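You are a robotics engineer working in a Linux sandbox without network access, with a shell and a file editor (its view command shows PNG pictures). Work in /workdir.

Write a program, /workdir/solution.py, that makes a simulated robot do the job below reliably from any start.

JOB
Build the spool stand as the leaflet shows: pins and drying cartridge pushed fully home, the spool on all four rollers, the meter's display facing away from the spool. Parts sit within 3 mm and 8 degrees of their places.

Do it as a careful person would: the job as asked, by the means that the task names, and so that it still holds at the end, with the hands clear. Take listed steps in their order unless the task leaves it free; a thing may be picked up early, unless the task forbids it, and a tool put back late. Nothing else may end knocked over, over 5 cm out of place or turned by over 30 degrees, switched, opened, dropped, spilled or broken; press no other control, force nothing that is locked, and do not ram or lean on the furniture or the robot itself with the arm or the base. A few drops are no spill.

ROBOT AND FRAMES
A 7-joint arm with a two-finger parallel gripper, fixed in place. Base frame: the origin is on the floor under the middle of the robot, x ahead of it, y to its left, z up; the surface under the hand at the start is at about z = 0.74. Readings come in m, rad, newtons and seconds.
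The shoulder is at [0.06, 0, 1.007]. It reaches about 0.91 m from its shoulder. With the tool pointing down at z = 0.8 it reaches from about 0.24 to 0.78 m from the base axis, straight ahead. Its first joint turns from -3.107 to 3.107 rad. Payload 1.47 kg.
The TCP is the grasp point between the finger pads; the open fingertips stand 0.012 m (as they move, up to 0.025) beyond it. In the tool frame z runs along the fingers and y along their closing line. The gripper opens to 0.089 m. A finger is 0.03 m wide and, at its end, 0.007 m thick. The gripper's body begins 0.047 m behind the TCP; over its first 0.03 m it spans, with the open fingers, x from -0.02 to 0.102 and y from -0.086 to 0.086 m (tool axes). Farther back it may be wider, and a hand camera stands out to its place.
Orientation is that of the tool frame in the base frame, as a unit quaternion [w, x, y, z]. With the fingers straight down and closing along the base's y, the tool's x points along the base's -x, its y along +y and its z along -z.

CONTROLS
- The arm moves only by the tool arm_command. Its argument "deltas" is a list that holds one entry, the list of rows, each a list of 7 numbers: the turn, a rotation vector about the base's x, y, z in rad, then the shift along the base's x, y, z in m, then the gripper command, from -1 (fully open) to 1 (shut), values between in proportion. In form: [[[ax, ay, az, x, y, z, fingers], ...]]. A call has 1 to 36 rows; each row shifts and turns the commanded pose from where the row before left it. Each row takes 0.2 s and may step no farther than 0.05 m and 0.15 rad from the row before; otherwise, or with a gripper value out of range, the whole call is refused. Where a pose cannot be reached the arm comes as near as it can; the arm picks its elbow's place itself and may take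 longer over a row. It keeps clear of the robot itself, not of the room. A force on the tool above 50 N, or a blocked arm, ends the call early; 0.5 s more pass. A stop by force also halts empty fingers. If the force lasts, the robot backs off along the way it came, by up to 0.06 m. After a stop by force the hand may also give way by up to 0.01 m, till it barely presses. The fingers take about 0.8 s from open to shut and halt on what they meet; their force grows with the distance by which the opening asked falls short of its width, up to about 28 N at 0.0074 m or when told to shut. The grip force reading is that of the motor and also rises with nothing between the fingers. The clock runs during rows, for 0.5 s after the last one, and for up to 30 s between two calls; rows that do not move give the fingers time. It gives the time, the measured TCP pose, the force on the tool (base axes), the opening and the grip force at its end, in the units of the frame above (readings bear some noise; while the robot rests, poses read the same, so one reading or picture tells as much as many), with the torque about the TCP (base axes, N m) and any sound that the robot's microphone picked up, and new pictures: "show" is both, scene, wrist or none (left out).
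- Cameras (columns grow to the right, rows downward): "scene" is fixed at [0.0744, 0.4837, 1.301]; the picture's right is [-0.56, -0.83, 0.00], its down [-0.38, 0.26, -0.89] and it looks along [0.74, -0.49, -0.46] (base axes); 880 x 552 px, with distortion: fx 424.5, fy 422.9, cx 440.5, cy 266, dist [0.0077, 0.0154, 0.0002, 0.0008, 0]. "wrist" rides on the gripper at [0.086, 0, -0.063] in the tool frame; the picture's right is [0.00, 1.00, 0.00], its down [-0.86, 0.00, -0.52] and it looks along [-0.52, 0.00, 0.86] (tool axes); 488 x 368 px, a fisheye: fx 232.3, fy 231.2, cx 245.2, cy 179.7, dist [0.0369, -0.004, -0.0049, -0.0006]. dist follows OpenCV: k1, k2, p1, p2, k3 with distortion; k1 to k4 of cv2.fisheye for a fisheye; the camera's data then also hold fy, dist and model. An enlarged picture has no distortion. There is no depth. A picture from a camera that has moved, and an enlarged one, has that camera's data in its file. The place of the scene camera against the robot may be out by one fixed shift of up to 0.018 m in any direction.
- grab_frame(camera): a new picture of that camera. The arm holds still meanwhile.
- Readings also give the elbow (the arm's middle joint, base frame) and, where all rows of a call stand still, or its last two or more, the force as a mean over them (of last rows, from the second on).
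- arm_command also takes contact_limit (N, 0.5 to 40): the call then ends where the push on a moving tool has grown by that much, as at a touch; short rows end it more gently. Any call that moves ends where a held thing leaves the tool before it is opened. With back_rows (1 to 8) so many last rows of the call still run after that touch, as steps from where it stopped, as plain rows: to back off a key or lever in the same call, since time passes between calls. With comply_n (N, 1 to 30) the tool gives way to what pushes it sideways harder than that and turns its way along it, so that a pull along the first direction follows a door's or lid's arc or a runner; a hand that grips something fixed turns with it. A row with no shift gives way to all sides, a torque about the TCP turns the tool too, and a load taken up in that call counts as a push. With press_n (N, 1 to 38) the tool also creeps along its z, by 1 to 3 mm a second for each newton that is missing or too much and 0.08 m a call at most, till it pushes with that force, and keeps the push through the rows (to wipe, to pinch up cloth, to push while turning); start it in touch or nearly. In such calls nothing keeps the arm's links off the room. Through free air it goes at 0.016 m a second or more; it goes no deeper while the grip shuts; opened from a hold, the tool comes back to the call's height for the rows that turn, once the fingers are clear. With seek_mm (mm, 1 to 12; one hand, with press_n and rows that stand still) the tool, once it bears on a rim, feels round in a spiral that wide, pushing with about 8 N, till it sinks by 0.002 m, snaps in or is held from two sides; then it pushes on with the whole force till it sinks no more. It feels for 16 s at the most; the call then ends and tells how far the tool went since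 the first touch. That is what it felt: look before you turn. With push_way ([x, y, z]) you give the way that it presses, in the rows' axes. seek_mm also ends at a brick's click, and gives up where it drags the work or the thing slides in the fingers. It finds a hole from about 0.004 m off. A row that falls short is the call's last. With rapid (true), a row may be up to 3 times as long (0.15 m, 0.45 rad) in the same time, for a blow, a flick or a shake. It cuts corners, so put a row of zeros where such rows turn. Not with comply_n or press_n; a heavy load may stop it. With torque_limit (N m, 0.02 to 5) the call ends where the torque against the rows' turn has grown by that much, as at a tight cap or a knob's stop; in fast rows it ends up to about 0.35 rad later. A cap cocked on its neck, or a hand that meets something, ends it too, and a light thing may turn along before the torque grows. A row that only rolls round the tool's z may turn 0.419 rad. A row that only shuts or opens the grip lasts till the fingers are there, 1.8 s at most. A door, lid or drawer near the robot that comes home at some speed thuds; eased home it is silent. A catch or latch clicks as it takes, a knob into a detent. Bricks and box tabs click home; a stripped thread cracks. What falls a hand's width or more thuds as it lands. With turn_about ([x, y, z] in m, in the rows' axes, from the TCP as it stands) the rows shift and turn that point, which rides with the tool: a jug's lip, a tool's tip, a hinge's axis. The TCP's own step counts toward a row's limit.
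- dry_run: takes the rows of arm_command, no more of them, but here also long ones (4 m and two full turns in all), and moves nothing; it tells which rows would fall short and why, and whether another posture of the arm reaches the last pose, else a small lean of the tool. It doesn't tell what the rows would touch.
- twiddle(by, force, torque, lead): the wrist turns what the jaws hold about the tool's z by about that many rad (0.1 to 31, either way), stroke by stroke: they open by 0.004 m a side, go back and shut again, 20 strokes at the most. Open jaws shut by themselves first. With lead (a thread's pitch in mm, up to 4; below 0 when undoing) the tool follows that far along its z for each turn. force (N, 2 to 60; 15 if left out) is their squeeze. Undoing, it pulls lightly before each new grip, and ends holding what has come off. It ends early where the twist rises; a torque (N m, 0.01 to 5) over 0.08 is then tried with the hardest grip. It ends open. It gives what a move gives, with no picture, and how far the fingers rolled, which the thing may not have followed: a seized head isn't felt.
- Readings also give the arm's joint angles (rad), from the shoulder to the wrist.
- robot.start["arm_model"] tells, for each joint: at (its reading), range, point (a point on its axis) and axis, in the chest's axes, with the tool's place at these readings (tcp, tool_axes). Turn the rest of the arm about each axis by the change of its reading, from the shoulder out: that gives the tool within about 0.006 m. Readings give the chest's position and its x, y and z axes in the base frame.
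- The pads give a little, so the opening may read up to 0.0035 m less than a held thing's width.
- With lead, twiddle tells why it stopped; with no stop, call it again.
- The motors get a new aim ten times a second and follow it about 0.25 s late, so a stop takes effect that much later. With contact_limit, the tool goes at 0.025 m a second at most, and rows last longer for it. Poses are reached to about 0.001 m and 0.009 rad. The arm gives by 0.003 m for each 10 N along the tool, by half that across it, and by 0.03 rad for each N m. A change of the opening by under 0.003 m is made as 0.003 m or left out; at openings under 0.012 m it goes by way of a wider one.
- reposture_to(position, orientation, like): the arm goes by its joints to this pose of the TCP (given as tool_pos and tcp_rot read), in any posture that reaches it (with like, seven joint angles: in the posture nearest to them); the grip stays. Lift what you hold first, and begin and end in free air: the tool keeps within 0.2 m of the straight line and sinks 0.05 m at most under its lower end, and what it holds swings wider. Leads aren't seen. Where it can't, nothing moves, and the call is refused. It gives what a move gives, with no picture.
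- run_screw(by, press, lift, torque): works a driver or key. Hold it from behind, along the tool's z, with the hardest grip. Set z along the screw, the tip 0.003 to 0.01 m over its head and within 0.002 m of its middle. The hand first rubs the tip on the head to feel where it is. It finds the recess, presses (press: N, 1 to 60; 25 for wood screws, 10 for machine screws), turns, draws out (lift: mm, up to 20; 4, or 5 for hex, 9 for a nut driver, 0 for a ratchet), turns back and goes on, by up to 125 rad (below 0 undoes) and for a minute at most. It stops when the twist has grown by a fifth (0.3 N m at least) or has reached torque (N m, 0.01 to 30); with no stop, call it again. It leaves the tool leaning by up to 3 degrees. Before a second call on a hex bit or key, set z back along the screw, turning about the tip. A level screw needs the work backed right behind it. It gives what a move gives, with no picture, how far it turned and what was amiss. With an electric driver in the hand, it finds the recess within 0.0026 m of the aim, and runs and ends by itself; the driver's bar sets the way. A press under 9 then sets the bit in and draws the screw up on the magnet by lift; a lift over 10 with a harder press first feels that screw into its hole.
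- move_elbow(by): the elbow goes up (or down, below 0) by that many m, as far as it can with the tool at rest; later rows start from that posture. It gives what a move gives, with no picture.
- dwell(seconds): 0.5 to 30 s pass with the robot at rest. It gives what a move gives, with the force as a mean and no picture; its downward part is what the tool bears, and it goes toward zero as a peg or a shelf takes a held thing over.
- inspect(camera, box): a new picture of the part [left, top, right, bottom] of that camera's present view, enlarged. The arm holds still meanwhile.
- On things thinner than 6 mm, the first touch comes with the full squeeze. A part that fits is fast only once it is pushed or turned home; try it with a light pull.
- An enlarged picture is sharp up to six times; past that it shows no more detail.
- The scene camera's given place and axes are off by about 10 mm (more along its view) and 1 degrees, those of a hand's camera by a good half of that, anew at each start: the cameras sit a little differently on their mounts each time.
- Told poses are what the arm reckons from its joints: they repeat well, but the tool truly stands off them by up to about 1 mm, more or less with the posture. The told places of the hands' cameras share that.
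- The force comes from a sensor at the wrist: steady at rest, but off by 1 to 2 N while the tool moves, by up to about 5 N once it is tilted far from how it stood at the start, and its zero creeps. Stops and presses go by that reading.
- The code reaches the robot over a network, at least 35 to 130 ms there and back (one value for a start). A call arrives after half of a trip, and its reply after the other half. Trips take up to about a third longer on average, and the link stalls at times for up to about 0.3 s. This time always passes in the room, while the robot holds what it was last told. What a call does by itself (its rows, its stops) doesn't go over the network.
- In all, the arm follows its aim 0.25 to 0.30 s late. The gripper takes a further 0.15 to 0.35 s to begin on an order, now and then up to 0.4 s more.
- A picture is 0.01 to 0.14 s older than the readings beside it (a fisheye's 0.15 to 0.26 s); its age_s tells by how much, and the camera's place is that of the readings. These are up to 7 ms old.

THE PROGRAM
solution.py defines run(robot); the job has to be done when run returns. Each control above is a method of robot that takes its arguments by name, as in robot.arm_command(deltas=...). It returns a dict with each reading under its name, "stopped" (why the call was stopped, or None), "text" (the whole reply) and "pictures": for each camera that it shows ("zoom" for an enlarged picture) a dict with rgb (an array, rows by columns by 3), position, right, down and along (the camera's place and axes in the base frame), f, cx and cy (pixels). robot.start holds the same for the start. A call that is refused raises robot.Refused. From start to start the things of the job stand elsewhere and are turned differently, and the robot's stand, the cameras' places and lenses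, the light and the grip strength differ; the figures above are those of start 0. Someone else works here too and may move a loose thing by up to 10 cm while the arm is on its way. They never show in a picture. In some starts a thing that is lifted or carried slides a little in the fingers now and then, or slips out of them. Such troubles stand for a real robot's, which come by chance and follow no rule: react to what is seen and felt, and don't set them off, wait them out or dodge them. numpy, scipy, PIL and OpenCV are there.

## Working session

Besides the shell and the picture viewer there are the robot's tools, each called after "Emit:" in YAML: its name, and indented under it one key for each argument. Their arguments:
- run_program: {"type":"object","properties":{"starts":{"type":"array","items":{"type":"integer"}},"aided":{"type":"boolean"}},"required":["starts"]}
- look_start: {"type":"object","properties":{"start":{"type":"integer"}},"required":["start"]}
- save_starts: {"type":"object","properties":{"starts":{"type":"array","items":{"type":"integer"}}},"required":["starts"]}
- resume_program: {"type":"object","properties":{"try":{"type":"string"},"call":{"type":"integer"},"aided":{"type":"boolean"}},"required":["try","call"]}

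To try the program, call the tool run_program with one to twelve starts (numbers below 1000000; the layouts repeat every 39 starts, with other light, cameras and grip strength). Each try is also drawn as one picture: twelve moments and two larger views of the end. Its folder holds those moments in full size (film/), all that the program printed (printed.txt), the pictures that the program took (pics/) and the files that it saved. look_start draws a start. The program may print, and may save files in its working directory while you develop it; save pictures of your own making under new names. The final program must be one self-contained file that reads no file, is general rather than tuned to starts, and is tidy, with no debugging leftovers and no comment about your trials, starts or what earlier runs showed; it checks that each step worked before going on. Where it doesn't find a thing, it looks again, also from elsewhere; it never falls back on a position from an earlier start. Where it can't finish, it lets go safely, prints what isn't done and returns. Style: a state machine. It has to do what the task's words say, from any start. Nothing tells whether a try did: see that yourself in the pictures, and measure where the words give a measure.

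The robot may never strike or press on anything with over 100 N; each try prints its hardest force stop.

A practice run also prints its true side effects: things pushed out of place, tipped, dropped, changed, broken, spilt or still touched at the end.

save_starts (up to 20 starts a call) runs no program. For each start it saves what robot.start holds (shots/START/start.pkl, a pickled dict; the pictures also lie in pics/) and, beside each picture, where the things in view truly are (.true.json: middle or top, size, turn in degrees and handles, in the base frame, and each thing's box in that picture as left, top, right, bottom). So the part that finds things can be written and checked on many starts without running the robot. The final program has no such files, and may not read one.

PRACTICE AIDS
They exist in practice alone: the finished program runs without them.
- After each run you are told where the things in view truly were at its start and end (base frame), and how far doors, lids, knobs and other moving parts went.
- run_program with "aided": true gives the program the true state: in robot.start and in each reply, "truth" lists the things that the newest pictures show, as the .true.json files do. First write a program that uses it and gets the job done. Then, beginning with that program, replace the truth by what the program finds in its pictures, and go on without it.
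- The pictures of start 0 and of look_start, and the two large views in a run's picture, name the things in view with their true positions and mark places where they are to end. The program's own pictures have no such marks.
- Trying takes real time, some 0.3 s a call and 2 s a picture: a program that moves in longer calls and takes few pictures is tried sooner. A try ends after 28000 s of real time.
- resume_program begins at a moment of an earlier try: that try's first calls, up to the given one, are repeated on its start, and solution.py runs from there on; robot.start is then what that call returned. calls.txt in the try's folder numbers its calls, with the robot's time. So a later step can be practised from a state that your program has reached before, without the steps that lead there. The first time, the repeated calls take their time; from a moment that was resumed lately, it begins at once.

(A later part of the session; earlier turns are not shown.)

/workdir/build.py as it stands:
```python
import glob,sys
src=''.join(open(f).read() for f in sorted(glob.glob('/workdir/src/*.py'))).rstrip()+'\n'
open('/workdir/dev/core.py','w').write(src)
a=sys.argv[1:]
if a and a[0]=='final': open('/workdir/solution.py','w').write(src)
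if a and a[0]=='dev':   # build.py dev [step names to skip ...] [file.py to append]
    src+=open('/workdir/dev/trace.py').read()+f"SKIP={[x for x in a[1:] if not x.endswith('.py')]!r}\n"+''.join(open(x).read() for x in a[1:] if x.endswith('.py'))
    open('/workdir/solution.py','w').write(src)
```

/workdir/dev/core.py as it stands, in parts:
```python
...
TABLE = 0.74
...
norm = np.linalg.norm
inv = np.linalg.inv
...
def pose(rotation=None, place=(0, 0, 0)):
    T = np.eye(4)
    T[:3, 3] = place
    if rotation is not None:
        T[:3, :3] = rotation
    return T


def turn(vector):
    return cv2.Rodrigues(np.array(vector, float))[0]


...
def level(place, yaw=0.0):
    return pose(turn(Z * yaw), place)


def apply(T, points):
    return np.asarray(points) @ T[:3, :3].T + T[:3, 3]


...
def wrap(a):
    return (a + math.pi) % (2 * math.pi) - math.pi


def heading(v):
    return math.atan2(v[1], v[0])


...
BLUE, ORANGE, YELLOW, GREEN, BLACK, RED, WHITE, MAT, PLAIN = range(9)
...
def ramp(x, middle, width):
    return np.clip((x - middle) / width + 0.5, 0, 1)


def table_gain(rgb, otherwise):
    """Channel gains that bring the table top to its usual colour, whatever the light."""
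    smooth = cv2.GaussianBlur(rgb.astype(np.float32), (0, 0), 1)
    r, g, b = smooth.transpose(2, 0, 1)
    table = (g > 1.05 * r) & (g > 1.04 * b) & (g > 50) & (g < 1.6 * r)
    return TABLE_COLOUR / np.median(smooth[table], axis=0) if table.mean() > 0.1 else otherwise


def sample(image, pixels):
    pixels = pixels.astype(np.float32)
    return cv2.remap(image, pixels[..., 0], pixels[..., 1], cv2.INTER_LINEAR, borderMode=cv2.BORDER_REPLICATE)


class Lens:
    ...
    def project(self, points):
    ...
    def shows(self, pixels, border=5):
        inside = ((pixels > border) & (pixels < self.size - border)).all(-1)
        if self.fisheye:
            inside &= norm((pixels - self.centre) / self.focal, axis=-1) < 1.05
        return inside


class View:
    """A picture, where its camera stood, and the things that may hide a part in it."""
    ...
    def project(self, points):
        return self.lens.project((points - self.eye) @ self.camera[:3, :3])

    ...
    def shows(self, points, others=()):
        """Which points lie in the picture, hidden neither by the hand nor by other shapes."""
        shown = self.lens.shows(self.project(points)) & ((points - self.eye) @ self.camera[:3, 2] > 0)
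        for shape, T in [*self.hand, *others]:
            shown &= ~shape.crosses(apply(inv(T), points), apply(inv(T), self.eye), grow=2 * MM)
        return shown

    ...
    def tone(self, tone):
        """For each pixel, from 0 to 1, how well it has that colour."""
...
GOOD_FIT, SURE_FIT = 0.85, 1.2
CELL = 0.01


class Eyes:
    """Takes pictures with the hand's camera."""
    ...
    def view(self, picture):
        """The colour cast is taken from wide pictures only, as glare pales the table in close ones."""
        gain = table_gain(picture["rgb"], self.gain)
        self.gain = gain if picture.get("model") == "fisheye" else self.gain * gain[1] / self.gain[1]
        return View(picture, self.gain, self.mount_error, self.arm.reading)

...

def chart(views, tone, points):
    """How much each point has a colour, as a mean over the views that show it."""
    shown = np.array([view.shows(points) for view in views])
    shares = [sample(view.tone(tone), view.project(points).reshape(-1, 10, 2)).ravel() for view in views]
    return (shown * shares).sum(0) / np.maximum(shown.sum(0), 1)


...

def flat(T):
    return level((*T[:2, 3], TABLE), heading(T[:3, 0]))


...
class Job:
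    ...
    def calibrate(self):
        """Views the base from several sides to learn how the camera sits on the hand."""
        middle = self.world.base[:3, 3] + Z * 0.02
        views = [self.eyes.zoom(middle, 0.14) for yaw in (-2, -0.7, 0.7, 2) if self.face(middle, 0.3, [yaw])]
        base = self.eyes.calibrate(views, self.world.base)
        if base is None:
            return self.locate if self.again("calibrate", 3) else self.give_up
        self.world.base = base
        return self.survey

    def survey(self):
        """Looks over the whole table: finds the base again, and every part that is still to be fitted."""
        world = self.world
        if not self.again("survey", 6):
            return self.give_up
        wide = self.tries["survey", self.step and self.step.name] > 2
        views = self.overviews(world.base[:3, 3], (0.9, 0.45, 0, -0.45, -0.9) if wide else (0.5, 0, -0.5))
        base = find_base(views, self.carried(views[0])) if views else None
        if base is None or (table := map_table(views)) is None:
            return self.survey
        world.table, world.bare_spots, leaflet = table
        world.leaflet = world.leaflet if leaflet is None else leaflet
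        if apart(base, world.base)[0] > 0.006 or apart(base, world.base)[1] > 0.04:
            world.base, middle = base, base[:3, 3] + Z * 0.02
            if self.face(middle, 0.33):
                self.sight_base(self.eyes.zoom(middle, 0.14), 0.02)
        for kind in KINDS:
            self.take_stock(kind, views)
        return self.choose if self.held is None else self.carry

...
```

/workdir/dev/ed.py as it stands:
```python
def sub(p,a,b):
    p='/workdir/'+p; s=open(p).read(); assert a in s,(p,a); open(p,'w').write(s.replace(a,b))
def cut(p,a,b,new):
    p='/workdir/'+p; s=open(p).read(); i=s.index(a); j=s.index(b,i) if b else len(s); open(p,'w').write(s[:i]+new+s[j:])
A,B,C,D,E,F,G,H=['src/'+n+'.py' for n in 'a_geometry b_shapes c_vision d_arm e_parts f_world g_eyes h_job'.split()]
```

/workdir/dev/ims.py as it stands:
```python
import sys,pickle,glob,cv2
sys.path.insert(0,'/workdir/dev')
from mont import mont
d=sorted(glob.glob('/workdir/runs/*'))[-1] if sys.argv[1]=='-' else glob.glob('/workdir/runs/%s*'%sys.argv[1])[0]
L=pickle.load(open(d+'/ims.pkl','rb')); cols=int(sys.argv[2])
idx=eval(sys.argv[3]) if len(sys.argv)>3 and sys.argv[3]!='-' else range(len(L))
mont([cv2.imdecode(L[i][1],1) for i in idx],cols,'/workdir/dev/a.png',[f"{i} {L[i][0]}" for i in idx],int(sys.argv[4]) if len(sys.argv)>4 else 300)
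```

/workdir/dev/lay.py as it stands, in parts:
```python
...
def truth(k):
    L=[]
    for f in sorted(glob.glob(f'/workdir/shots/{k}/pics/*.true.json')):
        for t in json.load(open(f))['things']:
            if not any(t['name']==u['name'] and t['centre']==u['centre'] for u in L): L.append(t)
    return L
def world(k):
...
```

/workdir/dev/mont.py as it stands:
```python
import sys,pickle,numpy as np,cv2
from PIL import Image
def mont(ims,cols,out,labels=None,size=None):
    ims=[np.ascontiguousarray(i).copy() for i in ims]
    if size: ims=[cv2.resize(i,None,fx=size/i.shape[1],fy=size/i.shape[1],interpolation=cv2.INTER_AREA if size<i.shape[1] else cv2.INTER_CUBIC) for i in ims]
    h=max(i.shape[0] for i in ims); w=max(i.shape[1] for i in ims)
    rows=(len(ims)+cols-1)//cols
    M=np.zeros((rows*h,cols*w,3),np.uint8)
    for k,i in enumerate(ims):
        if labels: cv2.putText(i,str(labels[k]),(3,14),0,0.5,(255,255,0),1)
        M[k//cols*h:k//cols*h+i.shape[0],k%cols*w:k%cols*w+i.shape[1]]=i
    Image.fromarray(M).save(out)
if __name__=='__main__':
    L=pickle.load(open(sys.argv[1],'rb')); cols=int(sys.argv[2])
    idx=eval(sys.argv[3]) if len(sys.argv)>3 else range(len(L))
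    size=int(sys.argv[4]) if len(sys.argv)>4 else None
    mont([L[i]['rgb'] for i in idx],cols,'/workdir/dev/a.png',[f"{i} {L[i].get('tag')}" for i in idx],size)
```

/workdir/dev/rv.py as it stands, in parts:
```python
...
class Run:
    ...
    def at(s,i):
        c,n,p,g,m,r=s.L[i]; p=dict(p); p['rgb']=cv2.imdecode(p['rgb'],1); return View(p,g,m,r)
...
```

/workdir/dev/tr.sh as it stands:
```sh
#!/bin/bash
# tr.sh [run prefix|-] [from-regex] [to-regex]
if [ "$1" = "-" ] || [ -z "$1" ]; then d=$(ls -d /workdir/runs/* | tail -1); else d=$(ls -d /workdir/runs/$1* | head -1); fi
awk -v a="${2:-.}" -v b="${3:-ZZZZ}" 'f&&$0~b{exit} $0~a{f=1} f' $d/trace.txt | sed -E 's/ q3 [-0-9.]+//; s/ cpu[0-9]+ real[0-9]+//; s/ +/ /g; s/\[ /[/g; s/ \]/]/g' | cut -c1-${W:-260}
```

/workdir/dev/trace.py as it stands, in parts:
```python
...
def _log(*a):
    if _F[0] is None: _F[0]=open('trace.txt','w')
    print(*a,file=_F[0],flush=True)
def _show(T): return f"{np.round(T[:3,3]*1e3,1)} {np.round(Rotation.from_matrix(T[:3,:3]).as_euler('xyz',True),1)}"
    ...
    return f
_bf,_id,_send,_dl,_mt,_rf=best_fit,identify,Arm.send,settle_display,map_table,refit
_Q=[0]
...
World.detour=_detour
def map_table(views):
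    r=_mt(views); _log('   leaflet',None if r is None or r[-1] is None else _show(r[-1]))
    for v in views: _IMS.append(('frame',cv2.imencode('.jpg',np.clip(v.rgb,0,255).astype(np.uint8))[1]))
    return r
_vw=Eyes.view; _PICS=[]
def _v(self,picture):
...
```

```bash
cd /workdir; cat > dev/st.sh <<'E'
#!/bin/bash
# st.sh RUN [tail]: states only
grep "^== " $(ls -d /workdir/runs/$1* | head -1)/trace.txt | sed -E 's/^== ([a-z_]+) (.*) c([0-9]+) cpu.*/\2|\1:\3/' | awk -F'|' '{if($1!=p){printf "\n[%s] ",$1;p=$1} printf "%s ",$2}' | tail -${2:-20}; echo
E
chmod +x dev/st.sh; for s in 33 21 19; do echo $s; dev/st.sh 028_start$s 2; done; W=170 dev/tr.sh 028_start33 "== calibrate" "== give_up" | grep -v "^ c.* e \[" | head -50
```

```text
33
[None] locate:0 calibrate:4 survey:14 choose:65 
[roller 1] draw_base:65 survey:66 choose:90 reach:90 survey:92 survey:95 survey:100 survey:105 survey:110 survey:115 give_up:115 park:115 report:116 
21
[None] locate:0 calibrate:4 survey:15 choose:55 
[roller 1] draw_base:55 survey:63 choose:69 reach:69 grasp:73 carry:75 set_down:75 survey:79 choose:92 reach:92 grasp:96 carry:98 set_down:98 survey:103 choose:126 reach:126 grasp:130 carry:132 set_down:132 survey:136 choose:169 reach:169 grasp:173 carry:175 set_down:175 give_up:175 park:177 report:178 
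19
[pin 1] reach:127 grasp:131 carry:133 align:136 slide_in:138 release:147 check:149 press_home:150 check:157 choose:158 
[pin 2] reach:158 grasp:162 carry:164 set_down:166 give_up:166 park:171 report:172 
== calibrate None c4
 #1 calibrate base [490.8 514.6 734.] [-0.1 -0.4 -159.5] d [-10.4 3.9 -6. -0.4 7.1 -30.4] m0.67 s0.66 c0.78 seen1.00 = 1.05
 #2 calibrate base [494.2 508.3 731.4] [0.3 0.3 -159.6] d [-7.1 -2.4 -8.6 -3.7 -6.6 37.3] m0.56 s0.75 c1.00 seen1.00 = 1.25
 #3 calibrate base [504. 507.9 733.1] [-0.3 0.4 -159.6] d [2.8 -2.8 -6.9 7.6 -5.3 3.] m0.77 s0.89 c0.99 seen1.00 = 1.39
 #4 calibrate base [504.6 515.9 733.2] [-0.5 -0.2 -159.6] d [3.4 5.2 -6.8 7.5 5.6 3.5] m0.86 s0.82 c0.99 seen1.00 = 1.32
 #5 calibrate base [497.4 512.8 740.1] [-0. 0.2 -159.3] d [-0.3 0.5 0.1 1. -2.6 34.9] m0.76 s0.78 c1.00 seen1.00 = 1.28
 #6 calibrate base [497.4 512.7 739.8] [-0. 0.1 -159.3] d [-0.4 0.4 -0.2 1.4 -1.4 34.8] m0.78 s0.76 c1.00 seen1.00 = 1.26
 #7 calibrate base [497.8 512.3 739.7] [-0.1 0. -159.4] d [0.1 -0.1 -0.3 1.7 -0.2 -35.7] m0.73 s0.89 c0.99 seen1.00 = 1.38
 #8 calibrate base [497.9 512.6 739.9] [-0. -0.1 -159.3] d [0.1 0.2 -0.1 0.1 2. -0.3] m1.61 s0.82 c0.99 seen1.00 = 1.32
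== survey None c14
 #9 find_base base [498.7 516.2 740.7] [0. 0. -159.6] d [10.2 -2.5 0.7 -0.6 -0.4 42.5] m1.33 s0.81 c1.00 seen1.00 = 1.31
 leaflet [580. 180. 740.] [0. 0. -58.]
 #13 identify spool [335.9 693.4 827.3] [0. -0. 151.5] d [-0.1 2.9 -0.2 0. 0. -8.] m1.17 s0.90 c0.69 seen0.94 = 1.24
 settled True stored True others [(1.24, 87), (0.93, 70), (0.72, 70), (0.56, 22)]
 #14 identify cartridge [204.6 356.6 767.7] [-0.2 6.2 138.4] d [1.7 -2. 0. 2.4 -1.8 -27.9] m0.21 s0.28 c0.20 seen1.00 = 0.38
 settled True stored False others [(0.38, 36), (0.38, 36), (0.45, 36), (0.45, 36)]
 #15 identify cartridge [185.3 357.3 773.2] [0. -0. 45.2] d [0.2 -0.5 -0. 0. -0. 21.7] m0.17 s0.15 c0.31 seen1.00 = 0.31
 settled True stored True others [(0.3, 24), (0.3, 30), (0.27, 27), (0.26, 27)]
 #16 identify cartridge [374.3 193.7 776.] [0. 0. 135.3] d [0.2 0.5 0. -0. -0. -12.] m0.22 s0.26 c0.24 seen1.00 = 0.38
 settled True stored True others [(0.38, 28), (0.38, 36), (0.34, 28), (0.39, 29)]
 #17 identify cartridge [367.4 189.7 772.8] [0. -0. 128.] d [-1.3 -2.2 -0. 0. 0. 0.3] m0.17 s0.15 c0.30 seen1.00 = 0.30
 settled True stored True others [(0.28, 28), (0.27, 21), (0.26, 30), (0.26, 28)]
 #18 identify cartridge [556.7 670.5 775.9] [-0. 1.7 136.5] d [0.8 -0.9 -0.1 -19.3 -22.4 -47.2] m0.24 s0.34 c0.43 seen1.00 = 0.55
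 settled False stored True others [(0.45, 28), (0.44, 36), (0.4, 28), (0.38, 36)]
 #19 identify roller [256.9 593.4 763.6] [-0. -0. 158.] d [0.2 0.1 0. 0. 0.1 -35.4] m1.35 s0.96 c0.84 seen0.94 = 1.38
 settled True stored True others [(1.37, 24), (1.16, 15), (1.15, 15), (0.36, 6)]
 #20 identify roller [235.4 541.5 763.6] [0. -0. 158.] d [-1.4 0.9 0. 0. 0. -34.2] m1.39 s0.97 c0.93 seen1.00 = 1.43
 settled True stored True others [(1.43, 24), (1.1, 15), (1.1, 15), (0.34, 6)]
 #21 identify pin [170.8 568.3 763.5] [-0. -0. -22.3] d [0.2 0.2 -0. -0. -0. -39.3] m1.62 s0.90 c1.00 seen1.00 = 1.40
 settled True stored True others [(1.06, 8), (0.91, 7), (0.91, 23), (0.88, 8)]
 #22 identify pin [192.4 619.8 763.5] [-0. -0. -22.2] d [0.1 0.4 -0. -0. -0. -38.] m1.62 s0.90 c1.00 seen1.00 = 1.40
 settled True stored True others [(1.06, 8), (0.91, 7), (0.91, 7), (0.9, 23)]
 #23 identify meter [683.6 631.1 756.] [0. 0. -0.3] d [1.9 0.2 0. 0. 0. -5.4] m0.66 s0.48 c0.68 seen1.00 = 0.82
 settled True stored False others [(0.82, 16), (0.82, 16), (0.81, 16), (0.8, 16)]
 #24 identify meter [644.1 628.7 795.8] [128.5 84.9 -53.3] d [-24.4 -5.5 33.1 -72.4 -52.9 18.3] m0.62 s0.42 c0.77 seen1.00 = 0.80
 settled False stored False others [(0.53, 28), (0.52, 18), (0.51, 35), (0.5, 23)]
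 #25 identify meter [391.6 142.2 756.] [-139.4 90. -98.6] d [1.3 1.1 -0. -0. 0. 14.1] m0.45 s0.33 c0.99 seen1.00 = 0.82
 settled True stored False others [(0.84, 14), (0.73, 16), (0.83, 16), (0.7, 7)]
 #26 identify meter [414.7 151.9 746.5] [180. 0. 135.3] d [0.6 0. 0.1 0. -0. -82.4] m0.18 s0.23 c0.38 seen1.00 = 0.42
 settled True stored False others [(0.41, -1), (0.41, -1), (0.38, 9), (0.38, 6)]
== choose None c65
== draw_base roller 1 c65
== survey roller 1 c66
 #27 find_base base [497.3 515.6 740.4] [0. -0. -159.6] d [10.5 -2.7 0.4 -0.6 -0.1 41.8] m1.33 s0.82 c1.00 seen1.00 = 1.32
 leaflet [580. 180. 740.] [0. 0. -56.]
 #31 identify cartridge [193. 373.5 776.] [0. 0. -45.] d [-0.1 -0.6 0. 0. 0. 53.1] m0.20 s0.26 c0.23 seen1.00 = 0.38
 settled True stored True others [(0.34, 36), (0.43, 36), (0.33, 28), (0.33, 28)]
 #32 identify cartridge [185.2 356. 773.3] [-0. 0. 45.3] d [-0. -0.6 0. -0. 0. -47.2] m0.18 s0.15 c0.31 seen1.00 = 0.31
 settled True stored True others [(0.28, 22), (0.25, 29), (0.25, 29), (0.25, 23)]
 #33 identify cartridge [382.5 179.9 767.7] [-0. 6.2 -48.2] d [-0.6 0.4 -0. -0.2 0.3 -3.] m0.22 s0.27 c0.27 seen1.00 = 0.40
```

```bash
cd /workdir; grep -h leaflet runs/028_*/trace.txt | sort | uniq -c | sort -rn | head -20; python3 dev/ims.py 028_start33 3 "[10,11,12]" 480
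```

```text
      6    leaflet [630. 660. 740.] [  0.   0. -38.]
      6    leaflet [610. 610. 740.] [  0.   0. -48.]
      5    leaflet [640. 570. 740.] [  0.   0. -34.]
      3    leaflet None
      2    leaflet [640. 570. 740.] [  0.   0. -36.]
      2    leaflet [160. 500. 740.] [  0.   0. -50.]
      1    leaflet [660. 640. 740.] [  0.   0. -36.]
      1    leaflet [620. 600. 740.] [  0.   0. -48.]
      1    leaflet [620. 560. 740.] [  0.   0. -42.]
      1    leaflet [610. 680. 740.] [  0.   0. -40.]
      1    leaflet [580. 180. 740.] [  0.   0. -58.]
      1    leaflet [580. 180. 740.] [  0.   0. -56.]
```

View /workdir/dev/a.png

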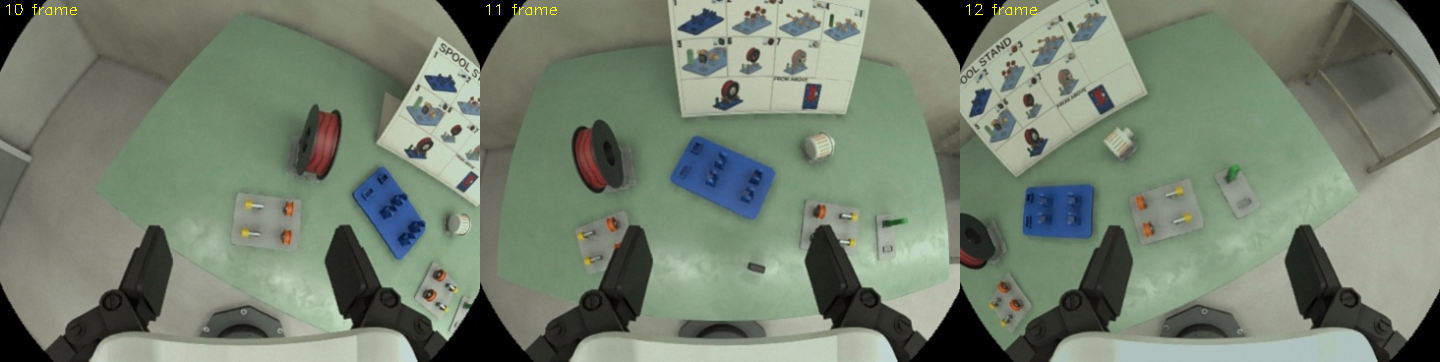

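```bash
cd /workdir; sed -n 1,125p src/c_vision.py
```

```text
# ---------------------------------------------------------------- pictures

MOUNT = pose(turn(Y * -0.54324) @ turn(Z * math.pi / 2), (0.08613, 0, -0.06374))
TABLE_COLOUR = np.array([115, 140, 112], np.float32)
HUES = {BLUE: (207, 22, 0.30), ORANGE: (18, 10, 0.48), YELLOW: (44, 12, 0.42),
        GREEN: (118, 20, 0.38), RED: (-2, 10, 0.36)}


def ramp(x, middle, width):
    return np.clip((x - middle) / width + 0.5, 0, 1)


def table_gain(rgb, otherwise):
    """Channel gains that bring the table top to its usual colour, whatever the light."""
    smooth = cv2.GaussianBlur(rgb.astype(np.float32), (0, 0), 1)
    r, g, b = smooth.transpose(2, 0, 1)
    table = (g > 1.05 * r) & (g > 1.04 * b) & (g > 50) & (g < 1.6 * r)
    return TABLE_COLOUR / np.median(smooth[table], axis=0) if table.mean() > 0.1 else otherwise


def sample(image, pixels):
    pixels = pixels.astype(np.float32)
    return cv2.remap(image, pixels[..., 0], pixels[..., 1], cv2.INTER_LINEAR, borderMode=cv2.BORDER_REPLICATE)


class Lens:
    def __init__(self, picture):
        self.focal = np.array([picture["f"], picture.get("fy", picture["f"])])
        self.centre = np.array([picture["cx"], picture["cy"]])
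        self.size = np.array(picture["rgb"].shape[1::-1])
        self.fisheye = picture.get("model") == "fisheye"
        self.dist = np.asarray(picture.get("dist", np.zeros(5)), float)

    def project(self, points):
        xy = points[..., :2] / np.maximum(points[..., 2:], 1e-3)
        r = np.maximum(norm(xy, axis=-1, keepdims=True), 1e-9)
        k = self.dist
        if self.fisheye:
            a = np.arctan(r)
            xy = xy / r * a * (1 + k[0] * a ** 2 + k[1] * a ** 4 + k[2] * a ** 6 + k[3] * a ** 8)
        else:
            xy = xy * (1 + k[0] * r ** 2 + k[1] * r ** 4)
        return xy * self.focal + self.centre

    def ray(self, pixel):
        want = (np.asarray(pixel, float) - self.centre) / self.focal
        xy = want.copy()
        for _ in range(25):
            xy += want - (self.project(np.r_[xy, 1]) - self.centre) / self.focal
        return unit(np.r_[xy, 1])

    def shows(self, pixels, border=5):
        inside = ((pixels > border) & (pixels < self.size - border)).all(-1)
        if self.fisheye:
            inside &= norm((pixels - self.centre) / self.focal, axis=-1) < 1.05
        return inside


class View:
    """A picture, where its camera stood, and the things that may hide a part in it."""

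    def __init__(self, picture, gain, mount_error=np.eye(4), reading=None):
        axes = Rotation.from_matrix(np.c_[picture["right"], picture["down"], picture["along"]]).as_matrix()
        self.told, self.hand = pose(axes, picture["position"]), []
        if reading:
            self.tool = pose(axes @ MOUNT[:3, :3].T, reading["tool_pos"])
            self.told = self.tool @ MOUNT
            self.hand = [(hand_shapes(round(reading["opening"] / MM)).seen, self.tool)]
        self.mount(mount_error)
        self.lens = Lens(picture)
        self.rgb = (picture["rgb"] * gain).astype(np.float32)
        self.soft = cv2.GaussianBlur(np.sqrt(self.rgb) * 16, (0, 0), 0.7)
        self.maps = {}

    def mount(self, error):
        self.camera = self.told @ error
        self.eye = self.camera[:3, 3]

    def project(self, points):
        return self.lens.project((points - self.eye) @ self.camera[:3, :3])

    def on_level(self, pixel, z):
        ray = self.camera[:3, :3] @ self.lens.ray(pixel)
        return self.eye + ray * (z - self.eye[2]) / min(ray[2], -1e-3)

    def shows(self, points, others=()):
        """Which points lie in the picture, hidden neither by the hand nor by other shapes."""
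        shown = self.lens.shows(self.project(points)) & ((points - self.eye) @ self.camera[:3, 2] > 0)
        for shape, T in [*self.hand, *others]:
            shown &= ~shape.crosses(apply(inv(T), points), apply(inv(T), self.eye), grow=2 * MM)
        return shown

    def scale(self, point):
        """Pixels to the metre at a point."""
        across = self.camera[:3, :2].T * MM
        return norm(self.project(point + across) - self.project(point), axis=1).mean() / MM

    def tone(self, tone):
        """For each pixel, from 0 to 1, how well it has that colour."""
        if "hsv" not in self.maps:
            smooth = cv2.GaussianBlur(self.rgb, (0, 0), 0.7) / 255
            self.maps["hsv"] = cv2.cvtColor(smooth, cv2.COLOR_RGB2HSV).transpose(2, 0, 1)
        if tone not in self.maps:
            hue, saturation, value = self.maps["hsv"]
            if tone == BLACK:
                share = ramp(-value, -0.28, 0.1) * ramp(-saturation * value, -0.06, 0.03)
            elif tone == WHITE:
                warm = ramp(-abs(hue - 45), -30, 16) * ramp(value, 0.56, 0.12)
                shaded = np.maximum(ramp(-saturation, -0.11, 0.05),
                                    ramp(-saturation, -0.22, 0.05) * ramp(-abs(hue - 55), -32, 10))
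                share = np.maximum(warm, 0.45 * shaded * ramp(value, 0.2, 0.1))
            elif tone == MAT:
                share = ramp(-abs(hue - 112), -32, 10) * ramp(-abs(saturation - 0.23), -0.13, 0.04)
            else:
                middle, spread, least = HUES[tone]
                off = abs((hue - middle + 180) % 360 - 180)
                share = ramp(-off, -spread, 6) * ramp(saturation, least, 0.16) * ramp(saturation * value, 0.055, 0.03)
            self.maps[tone] = share.astype(np.float32)
        return self.maps[tone]

    def reduced(self, tone, cell):
        """A colour map, or with tone None the edges' doubled directions, in cells of that many pixels."""
        if (tone, cell) not in self.maps:
            full = self.soft if tone is None else self.tone(tone)
            small = cv2.resize(full, None, fx=1 / cell, fy=1 / cell, interpolation=cv2.INTER_AREA)
```

```bash
cd /workdir/dev; cat >> rv.py <<'E'
def surveys(run):
    """groups of consecutive fisheye frames taken by a survey"""
    R=Run(run); G={}
    for i,e in enumerate(R.L):
        if e[2].get('model')=='fisheye': G.setdefault(e[1],[]).append(i)
    return R,[g for g in G.values() if len(g)>1]
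E
cat > t18.py <<'E'
from rv import *
ims=[];names=[]
for run in('028_start33','028_start21','028_start19'):
    R,G=surveys(run); views=[R.at(i) for i in G[0]]
    steps=np.arange(-110,110)*CELL; points=np.stack([*np.meshgrid(steps,steps),np.full((220,220),TABLE)],-1)
    mat,paper=(chart(views,t,points.reshape(-1,3)).reshape(220,220) for t in(MAT,WHITE))
    ims.append(cv2.resize((np.dstack([paper,mat,paper])*255).astype(np.uint8)[90:,90:][::-1],None,fx=3,fy=3,interpolation=0)); names.append(run)
    v=views[1]; ims.append((np.dstack([v.tone(WHITE),v.tone(MAT),v.tone(WHITE)])*255).astype(np.uint8)); names.append('')
    ims.append(np.clip(v.rgb,0,255).astype(np.uint8)); names.append('')
mont(ims,3,'a.png',names,380)
E
python3 t18.py; grep -H leaflet ../runs/028_start{21,19}/trace.txt | cut -c1-90
```

```text
../runs/028_start21/trace.txt:   leaflet None
../runs/028_start21/trace.txt:   leaflet [160. 500. 740.] [  0.   0. -50.]
../runs/028_start21/trace.txt:   leaflet [160. 500. 740.] [  0.   0. -50.]
../runs/028_start21/trace.txt:   leaflet None
../runs/028_start21/trace.txt:   leaflet None
../runs/028_start19/trace.txt:   leaflet [620. 560. 740.] [  0.   0. -42.]
```

View /workdir/dev/a.png

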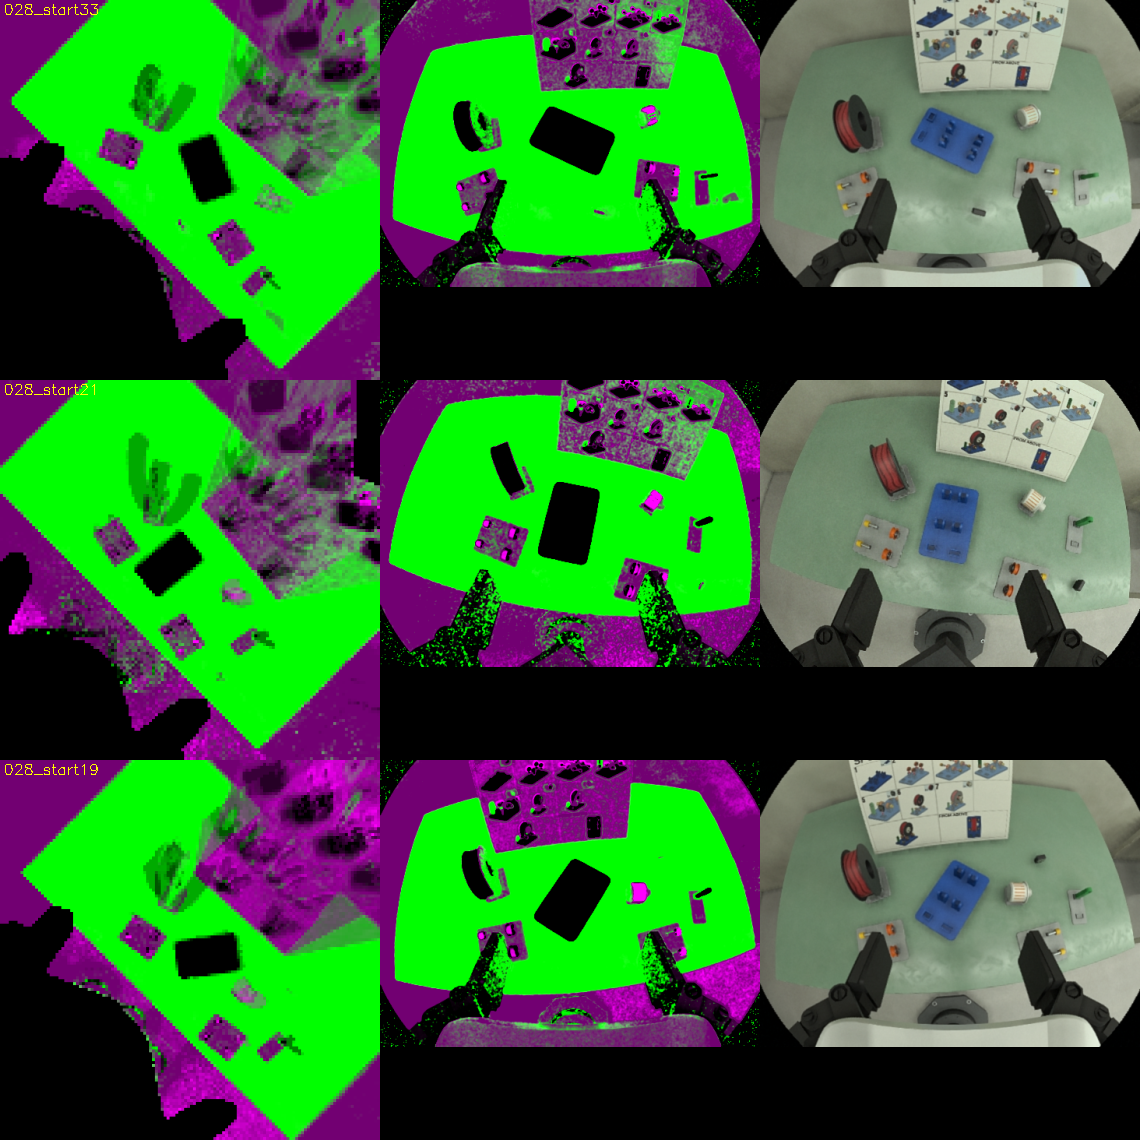

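```bash
cd /workdir; PYTHONPATH=dev python3 - <<'E'
from ed import *
sub(C,"share = ramp(-abs(hue - 112), -32, 10) * ramp(-abs(saturation - 0.23), -0.13, 0.04)","share = ramp(-abs(hue - 120), -26, 10) * ramp(-abs(saturation - 0.22), -0.14, 0.04)")
cut(G,'def chart(','def flat(','''def chart(views):
    """A plan of the table's level: how much each cell has the table's colour, over the views that show it."""
    points = GRID.reshape(-1, 3)
    shown = np.array([view.shows(points) for view in views])
    shares = [sample(view.tone(MAT), view.project(GRID)).ravel() for view in views]
    return ((shown * shares).sum(0) / np.maximum(shown.sum(0), 1)).reshape(GRID.shape[:2]).astype(np.float32)


def map_table(plan):
    """The table top's outline, and spots with nothing near them."""
    top = cv2.morphologyEx((plan > 0.5).astype(np.uint8), cv2.MORPH_OPEN, np.ones((3, 3), np.uint8))
    _, labels, stats, _ = cv2.connectedComponentsWithStats(top)
    top = labels == 1 + stats[1:, cv2.CC_STAT_AREA].argmax()
    bare = cv2.distanceTransform(top.astype(np.uint8), cv2.DIST_L2, 3) * CELL > 0.06
    return cv2.convexHull(GRID[top][:, :2].astype(np.float32)), list(GRID[::3, ::3][bare[::3, ::3]])


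def find_leaflet(plan):
    """The middle of the leaflet's lower edge: the table shows before it and to both sides, but not behind it."""
    edge = GRID[(cv2.dilate(plan, np.ones((3, 3))) > 0.7) & (cv2.erode(plan, np.ones((3, 3))) < 0.5)]
    along = np.linspace(-0.2, 0.2, 21)
    marks = [(1, [(x, -0.012) for x in along]), (-1, [(x, 0.012) for x in along]),
             (-1, [(x, y) for x in along[2:-2:2] for y in (0.04, 0.08, 0.12)]),
             *((0.5, [(side * x, y) for x in (0.23, 0.25) for y in (0, 0.015)]) for side in (-1, 1))]
    best, leaflet = 1.2, None
    for yaw in np.radians(np.arange(0, 360, 2)):
        R = turn(Z * yaw)
        spots = edge[edge @ R[:, 1] > 0.6 * norm(edge[:, :2], axis=1)]
        if len(spots):
            cells = (spots - GRID[0, 0])[:, None, :2] / CELL
            score = sum(weight * sample(plan, cells + np.array(offsets) @ R[:2, :2].T / CELL).mean(1)
                        for weight, offsets in marks)
            if score.max() > best:
                best, leaflet = score.max(), pose(R, spots[score.argmax()])
    find_leaflet.best = best
    return leaflet


''')
sub(G,"CELL = 0.01\n","CELL = 0.01\nGRID = np.stack(np.meshgrid(*[np.arange(-110, 110) * CELL] * 2, [TABLE]), -1)[:, :, 0]\n")
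sub(H,'''        if base is None or (table := map_table(views)) is None:
            return self.survey
        world.table, world.bare_spots, leaflet = table
        world.leaflet = world.leaflet if leaflet is None else leaflet
''','''        if base is None:
            return self.survey
        plan = chart(views)
        world.table, world.bare_spots = map_table(plan)
        world.leaflet = find_leaflet(plan) if world.leaflet is None else world.leaflet
''')
s=open('dev/trace.py').read()
a=s.index('def map_table'); b=s.index('_vw=Eyes.view')
s=s[:a]+'''def chart(views):
    r=_mt(views); l=find_leaflet(r); _log('   leaflet',None if l is None else _show(l))
    for v in views: _IMS.append(('frame',cv2.imencode('.jpg',np.clip(v.rgb,0,255).astype(np.uint8))[1]))
    return r
'''+s[b:]
open('dev/trace.py','w').write(s.replace('settle_display,map_table','settle_display,chart'))
E
python3 build.py dev; cd dev; cat > t18.py <<'E'
from lay import *
def err(l,k):
    t=[t for t in truth(k%39) if t['name']=='leaflet']
    if not t: return 'notruth'
    if l is None: return 'None'
    T=level(t[0]['centre'],math.radians(t[0]['yaw']))
    if T[:3,1]@T[:3,3]<0: T=T@level((0,0,0),math.pi)
    d=apply(inv(T),l[:3,3]); return '%d,%d,%d/%.2f'%(d[0]*1e3,d[1]*1e3+90,math.degrees(wrap(heading(l[:3,0])-heading(T[:3,0]))),find_leaflet.best)
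for d in sorted(glob.glob('/workdir/runs/02[3-9]*')):
    run=d.split('/')[-1]; R,G=surveys(run); k=int(run.split('start')[1])
    print(run,[err(find_leaflet(chart([R.at(i) for i in g])),k) for g in G[:3]])
for name in('scene',):
  o=[]
  for k in range(39):
    p=pickle.load(open(f'/workdir/shots/{k}/start.pkl','rb'))['pictures'][name]
    o.append(err(find_leaflet(chart([View(p,table_gain(p['rgb'],np.ones(3,np.float32)))])),k))
  print(name,o)
E
python3 t18.py
```

```text
023_start2 ['notruth']
023_start7 ['notruth']
024_start0 ['notruth', 'notruth', 'notruth']
024_start14 ['notruth', 'notruth', 'notruth']
024_start32 ['notruth']
024_start5 ['notruth', 'notruth', 'notruth']
025_start0 ['notruth']
026_start39 ['notruth']
027_start0 ['notruth', 'notruth', 'notruth']
027_start14 ['notruth', 'notruth', 'notruth']
027_start22 ['notruth', 'notruth', 'notruth']
027_start5 ['notruth', 'notruth']
028_start19 ['notruth']
028_start21 ['notruth', 'notruth', 'notruth']
028_start22 ['notruth', 'notruth', 'notruth']
028_start33 ['notruth', 'notruth']
028_start36 ['notruth', 'notruth', 'notruth']
028_start37 ['notruth', 'notruth', 'notruth']
scene ['notruth', 'notruth', 'notruth', 'notruth', 'notruth', 'notruth', 'notruth', 'notruth', 'notruth', 'notruth', 'notruth', 'notruth', 'notruth', 'notruth', 'notruth', 'notruth', 'notruth', 'notruth', 'notruth', 'notruth', 'notruth', 'notruth', 'notruth', 'notruth', 'notruth', 'notruth', 'notruth', 'notruth', 'notruth', 'notruth', 'notruth', 'notruth', 'notruth', 'notruth', 'notruth', 'notruth', 'notruth', 'notruth', 'notruth']
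```

```bash
cd /workdir/dev; cat > t18.py <<'E'
from lay import *
def f(l): return 'None' if l is None else '%d,%d,%d/%.2f'%(l[0,3]*100,l[1,3]*100,math.degrees(heading(l[:3,0])),find_leaflet.best)
S={};ims=[]
for k in range(39):
    p=pickle.load(open(f'/workdir/shots/{k}/start.pkl','rb'))['pictures']['scene']; v=View(p,table_gain(p['rgb'],np.ones(3,np.float32)))
    plan=chart([v]); l=find_leaflet(plan); S[k]=f(l); pickle.dump((*map_table(plan),l),open(f'/workdir/shots/{k}/table.pkl','wb'))
    im=p['rgb'].copy()
    if l is not None: a,b=v.project(apply(l,[(-.213,0,0),(.213,0,0)])).astype(int).tolist(); cv2.line(im,a,b,(255,0,255),4)
    ims.append(im[120:500,200:760])
mont(ims,8,'a.png',[str(k) for k in range(39)],190)
for d in sorted(glob.glob('/workdir/runs/02[3-9]*')):
    run=d.split('/')[-1]; R,G=surveys(run); k=int(run.split('start')[1])
    print(run,S[k%39],[f(find_leaflet(chart([R.at(i) for i in g]))) for g in G[:3]])
print(sorted((v.split('/')[-1],k) for k,v in S.items())[:6],[k for k,v in S.items() if v=='None'])
E
python3 t18.py
```

```text
Traceback (most recent call last):
  File "/workdir/dev/t18.py", line 6, in <module>
    plan=chart([v]); l=find_leaflet(plan); S[k]=f(l); pickle.dump((*map_table(plan),l),open(f'/workdir/shots/{k}/table.pkl','wb'))
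                                                                    ~~~~~~~~~^^^^^^
  File "/workdir/dev/core.py", line 1276, in map_table
    top = labels == 1 + stats[1:, cv2.CC_STAT_AREA].argmax()
                        ~~~~~~~~~~~~~~~~~~~~~~~~~~~~~~~~~~^^
ValueError: attempt to get argmax of an empty sequence
```

View /workdir/dev/a.png

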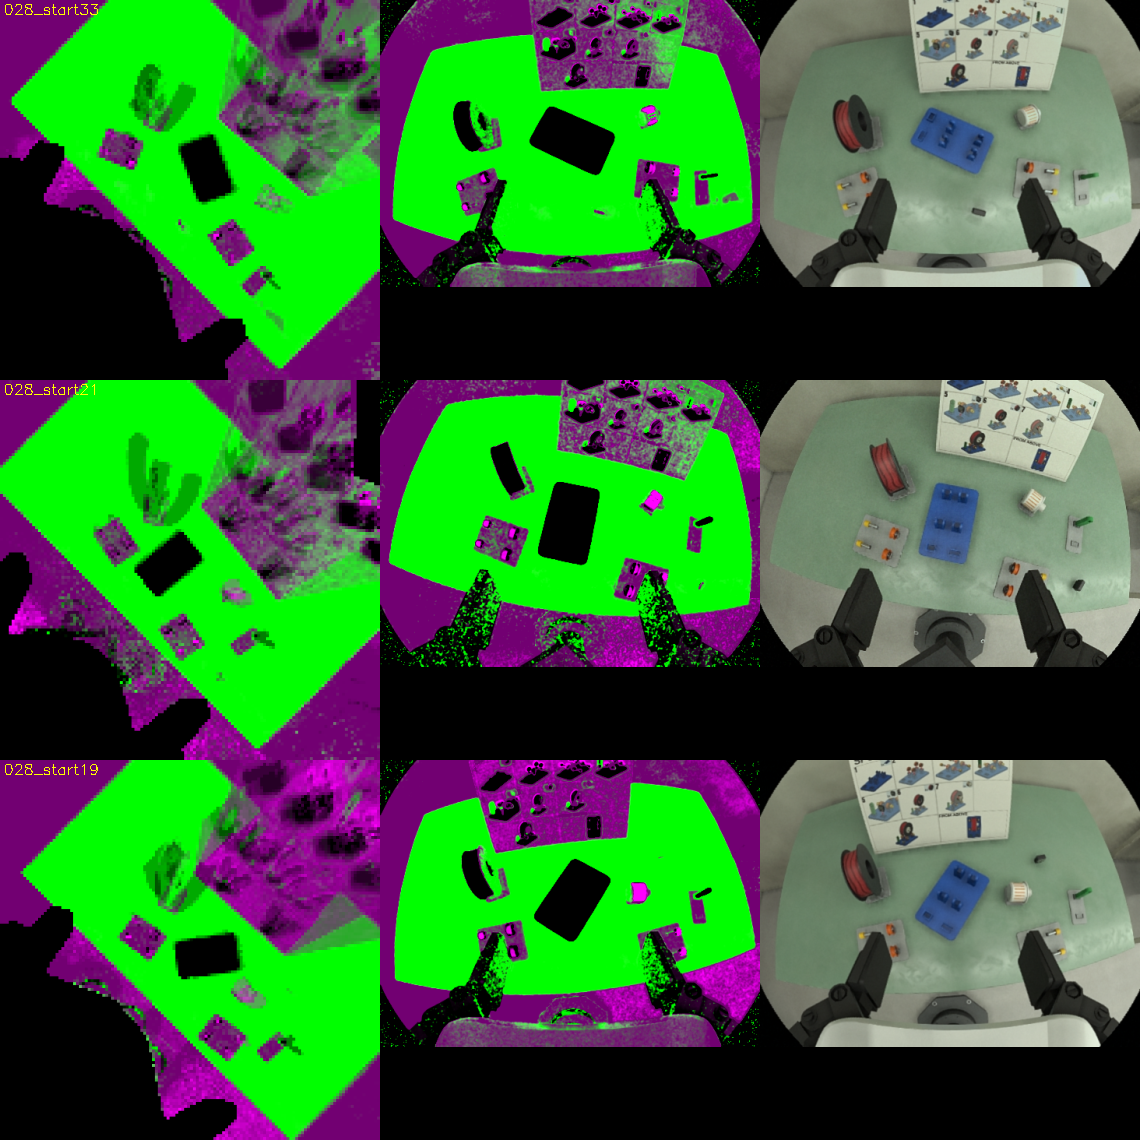

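```bash
cd /workdir; PYTHONPATH=dev python3 - <<'E'
from ed import *
sub(H,'''        if base is None:
            return self.survey
        plan = chart(views)
''','''        if base is None or (plan := chart(views)).sum() < 1000:
            return self.survey
''')
sub(C,"table.mean() > 0.1","table.mean() > 0.06")
E
python3 build.py dev; cd dev; sed -i 's/; pickle.dump((\*map_table(plan),l)/\n    if plan.sum()>500: pickle.dump((*map_table(plan),l)/' t18.py; python3 t18.py
```

```text
023_start2 43,70,-51/1.94 ['42,69,-51/1.90']
023_start7 46,63,-41/1.85 ['46,64,-44/1.72']
024_start0 74,3,-90/1.67 ['73,5,-90/1.87', '73,5,-90/1.87', '73,5,-90/1.87']
024_start14 54,67,-51/1.97 ['54,68,-51/1.90', '54,68,-51/1.89', '54,68,-51/1.89']
024_start32 65,57,-33/1.92 ['64,59,-33/1.97']
024_start5 61,49,-41/1.98 ['57,51,-44/1.81', '57,51,-44/1.82', '57,51,-44/1.83']
025_start0 74,3,-90/1.67 ['73,4,-90/1.85']
026_start39 74,3,-90/1.67 ['73,5,-90/1.85']
027_start0 74,3,-90/1.67 ['73,5,-90/1.85', '73,5,-90/1.96', '73,5,-90/1.95']
027_start14 54,67,-51/1.97 ['54,69,-51/1.90', '54,69,-51/1.88', '54,68,-51/1.93']
027_start22 62,57,-33/1.97 ['64,57,-33/1.95', '64,57,-33/1.94', '64,57,-33/1.96']
027_start5 61,49,-41/1.98 ['57,51,-44/1.81', '57,51,-44/1.81']
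028_start19 62,54,-46/1.87 ['61,56,-41/1.81']
028_start21 95,10,-136/1.72 ['61,50,-51/1.85', '61,50,-51/1.84', '61,50,-50/1.84']
028_start22 62,57,-33/1.97 ['64,57,-33/1.95', '64,57,-36/1.90', '64,57,-36/1.90']
028_start33 14,14,-90/1.27 ['69,55,-40/1.79', '69,55,-40/1.82']
028_start36 8,95,44/1.64 ['11,95,46/1.67', '11,95,46/1.66', '64,65,-37/1.95']
028_start37 None ['61,60,-48/1.89', '61,60,-48/1.88', '61,60,-48/1.84']
[('1.27', 33), ('1.29', 17), ('1.42', 35), ('1.46', 38), ('1.48', 29), ('1.61', 10)] [37]
```

```bash
cd /workdir/dev; cat > t19.py <<'E'
from rv import *
R,G=surveys('028_start36'); ims=[]
for g in (G[0],G[2]):
    views=[R.at(i) for i in g]; ims+=[cv2.resize((np.dstack([chart(views)]*3)*255).astype(np.uint8)[70:,70:][::-1],None,fx=3,fy=3,interpolation=0)]+[np.clip(v.rgb,0,255).astype(np.uint8) for v in views[:3]]
mont(ims,4,'a.png',['']*8,360)
E
python3 t19.py
```

```text
(no output)
```

View /workdir/dev/a.png

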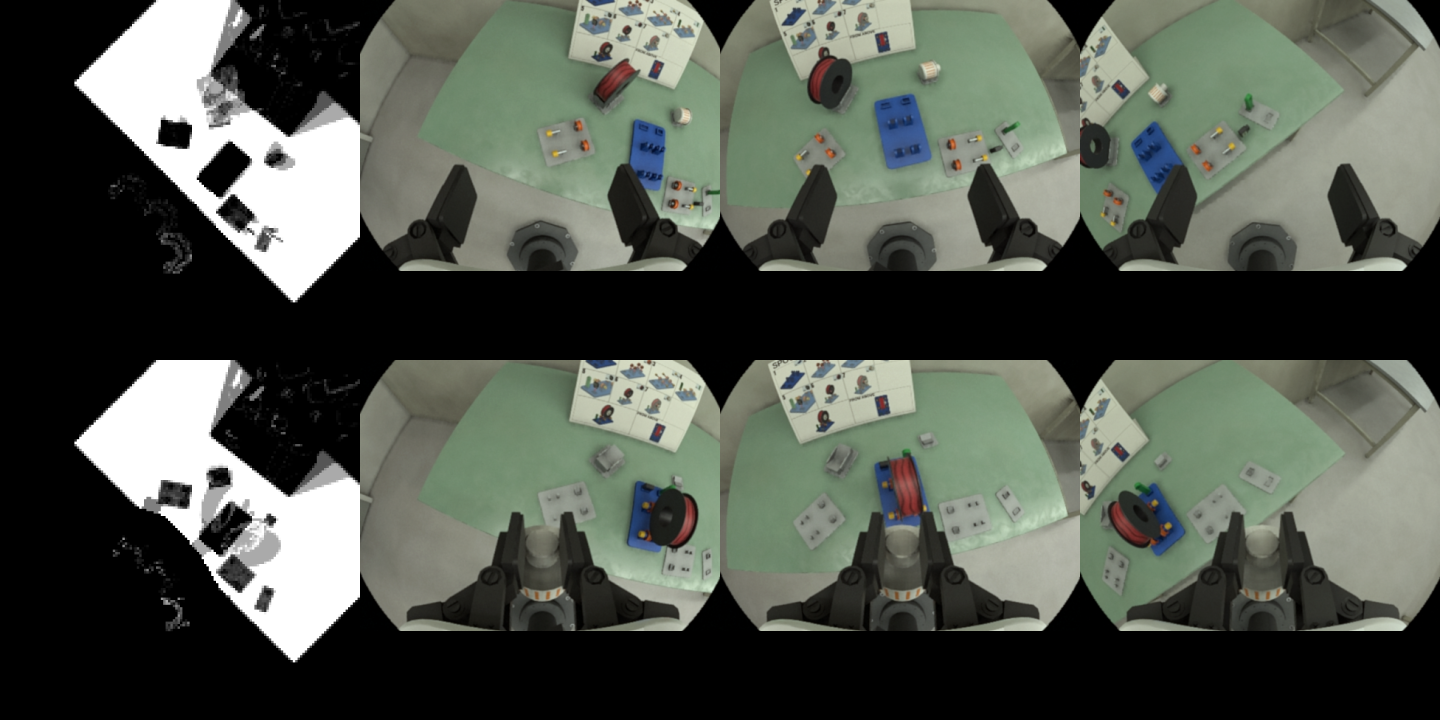

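```bash
cd /workdir; PYTHONPATH=dev python3 - <<'E'
from ed import *
sub(G,"for x in (0.23, 0.25) for y in (0, 0.015)]","for x in (0.235, 0.255) for y in (0.015, 0.025)]")
sub(H,"        world.leaflet = find_leaflet(plan) if world.leaflet is None else world.leaflet\n","        world.leaflet = world.leaflet if (leaflet := find_leaflet(plan)) is None else leaflet\n")
E
python3 build.py dev; cd dev; python3 t18.py | cut -c1-100
```

```text
023_start2 42,70,-51/1.95 ['42,69,-50/1.89']
023_start7 46,63,-44/1.84 ['46,64,-44/1.69']
024_start0 74,3,-90/1.67 ['73,5,-90/1.87', '73,5,-90/1.86', '73,5,-90/1.87']
024_start14 54,67,-51/1.97 ['53,69,-51/1.89', '53,69,-51/1.90', '53,69,-51/1.88']
024_start32 65,57,-33/1.93 ['64,59,-33/1.97']
024_start5 61,49,-41/1.97 ['57,51,-44/1.86', '57,51,-44/1.87', '57,51,-44/1.87']
025_start0 74,3,-90/1.67 ['73,5,-90/1.86']
026_start39 74,3,-90/1.67 ['73,5,-90/1.84']
027_start0 74,3,-90/1.67 ['73,5,-90/1.85', '73,5,-90/1.93', '73,5,-90/1.91']
027_start14 54,67,-51/1.97 ['54,69,-51/1.89', '53,69,-51/1.88', '53,69,-51/1.92']
027_start22 62,57,-33/1.98 ['64,57,-33/1.93', '64,57,-33/1.92', '64,57,-33/1.93']
027_start5 61,49,-41/1.97 ['57,51,-44/1.85', '57,51,-44/1.86']
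028_start19 63,53,-44/1.90 ['61,56,-41/1.79']
028_start21 61,51,-50/1.70 ['61,50,-50/1.86', '61,50,-50/1.85', '61,50,-50/1.86']
028_start22 62,57,-33/1.98 ['64,57,-33/1.93', '64,57,-33/1.91', '64,57,-33/1.91']
028_start33 None ['69,55,-40/1.79', '69,55,-40/1.83']
028_start36 9,96,44/1.62 ['64,64,-37/1.57', '64,64,-37/1.58', '64,65,-37/1.95']
028_start37 None ['61,60,-48/1.87', '61,60,-48/1.86', '61,60,-48/1.89']
[('1.29', 17), ('1.39', 38), ('1.41', 35), ('1.46', 10), ('1.47', 29), ('1.49', 13)] [33, 37]
```

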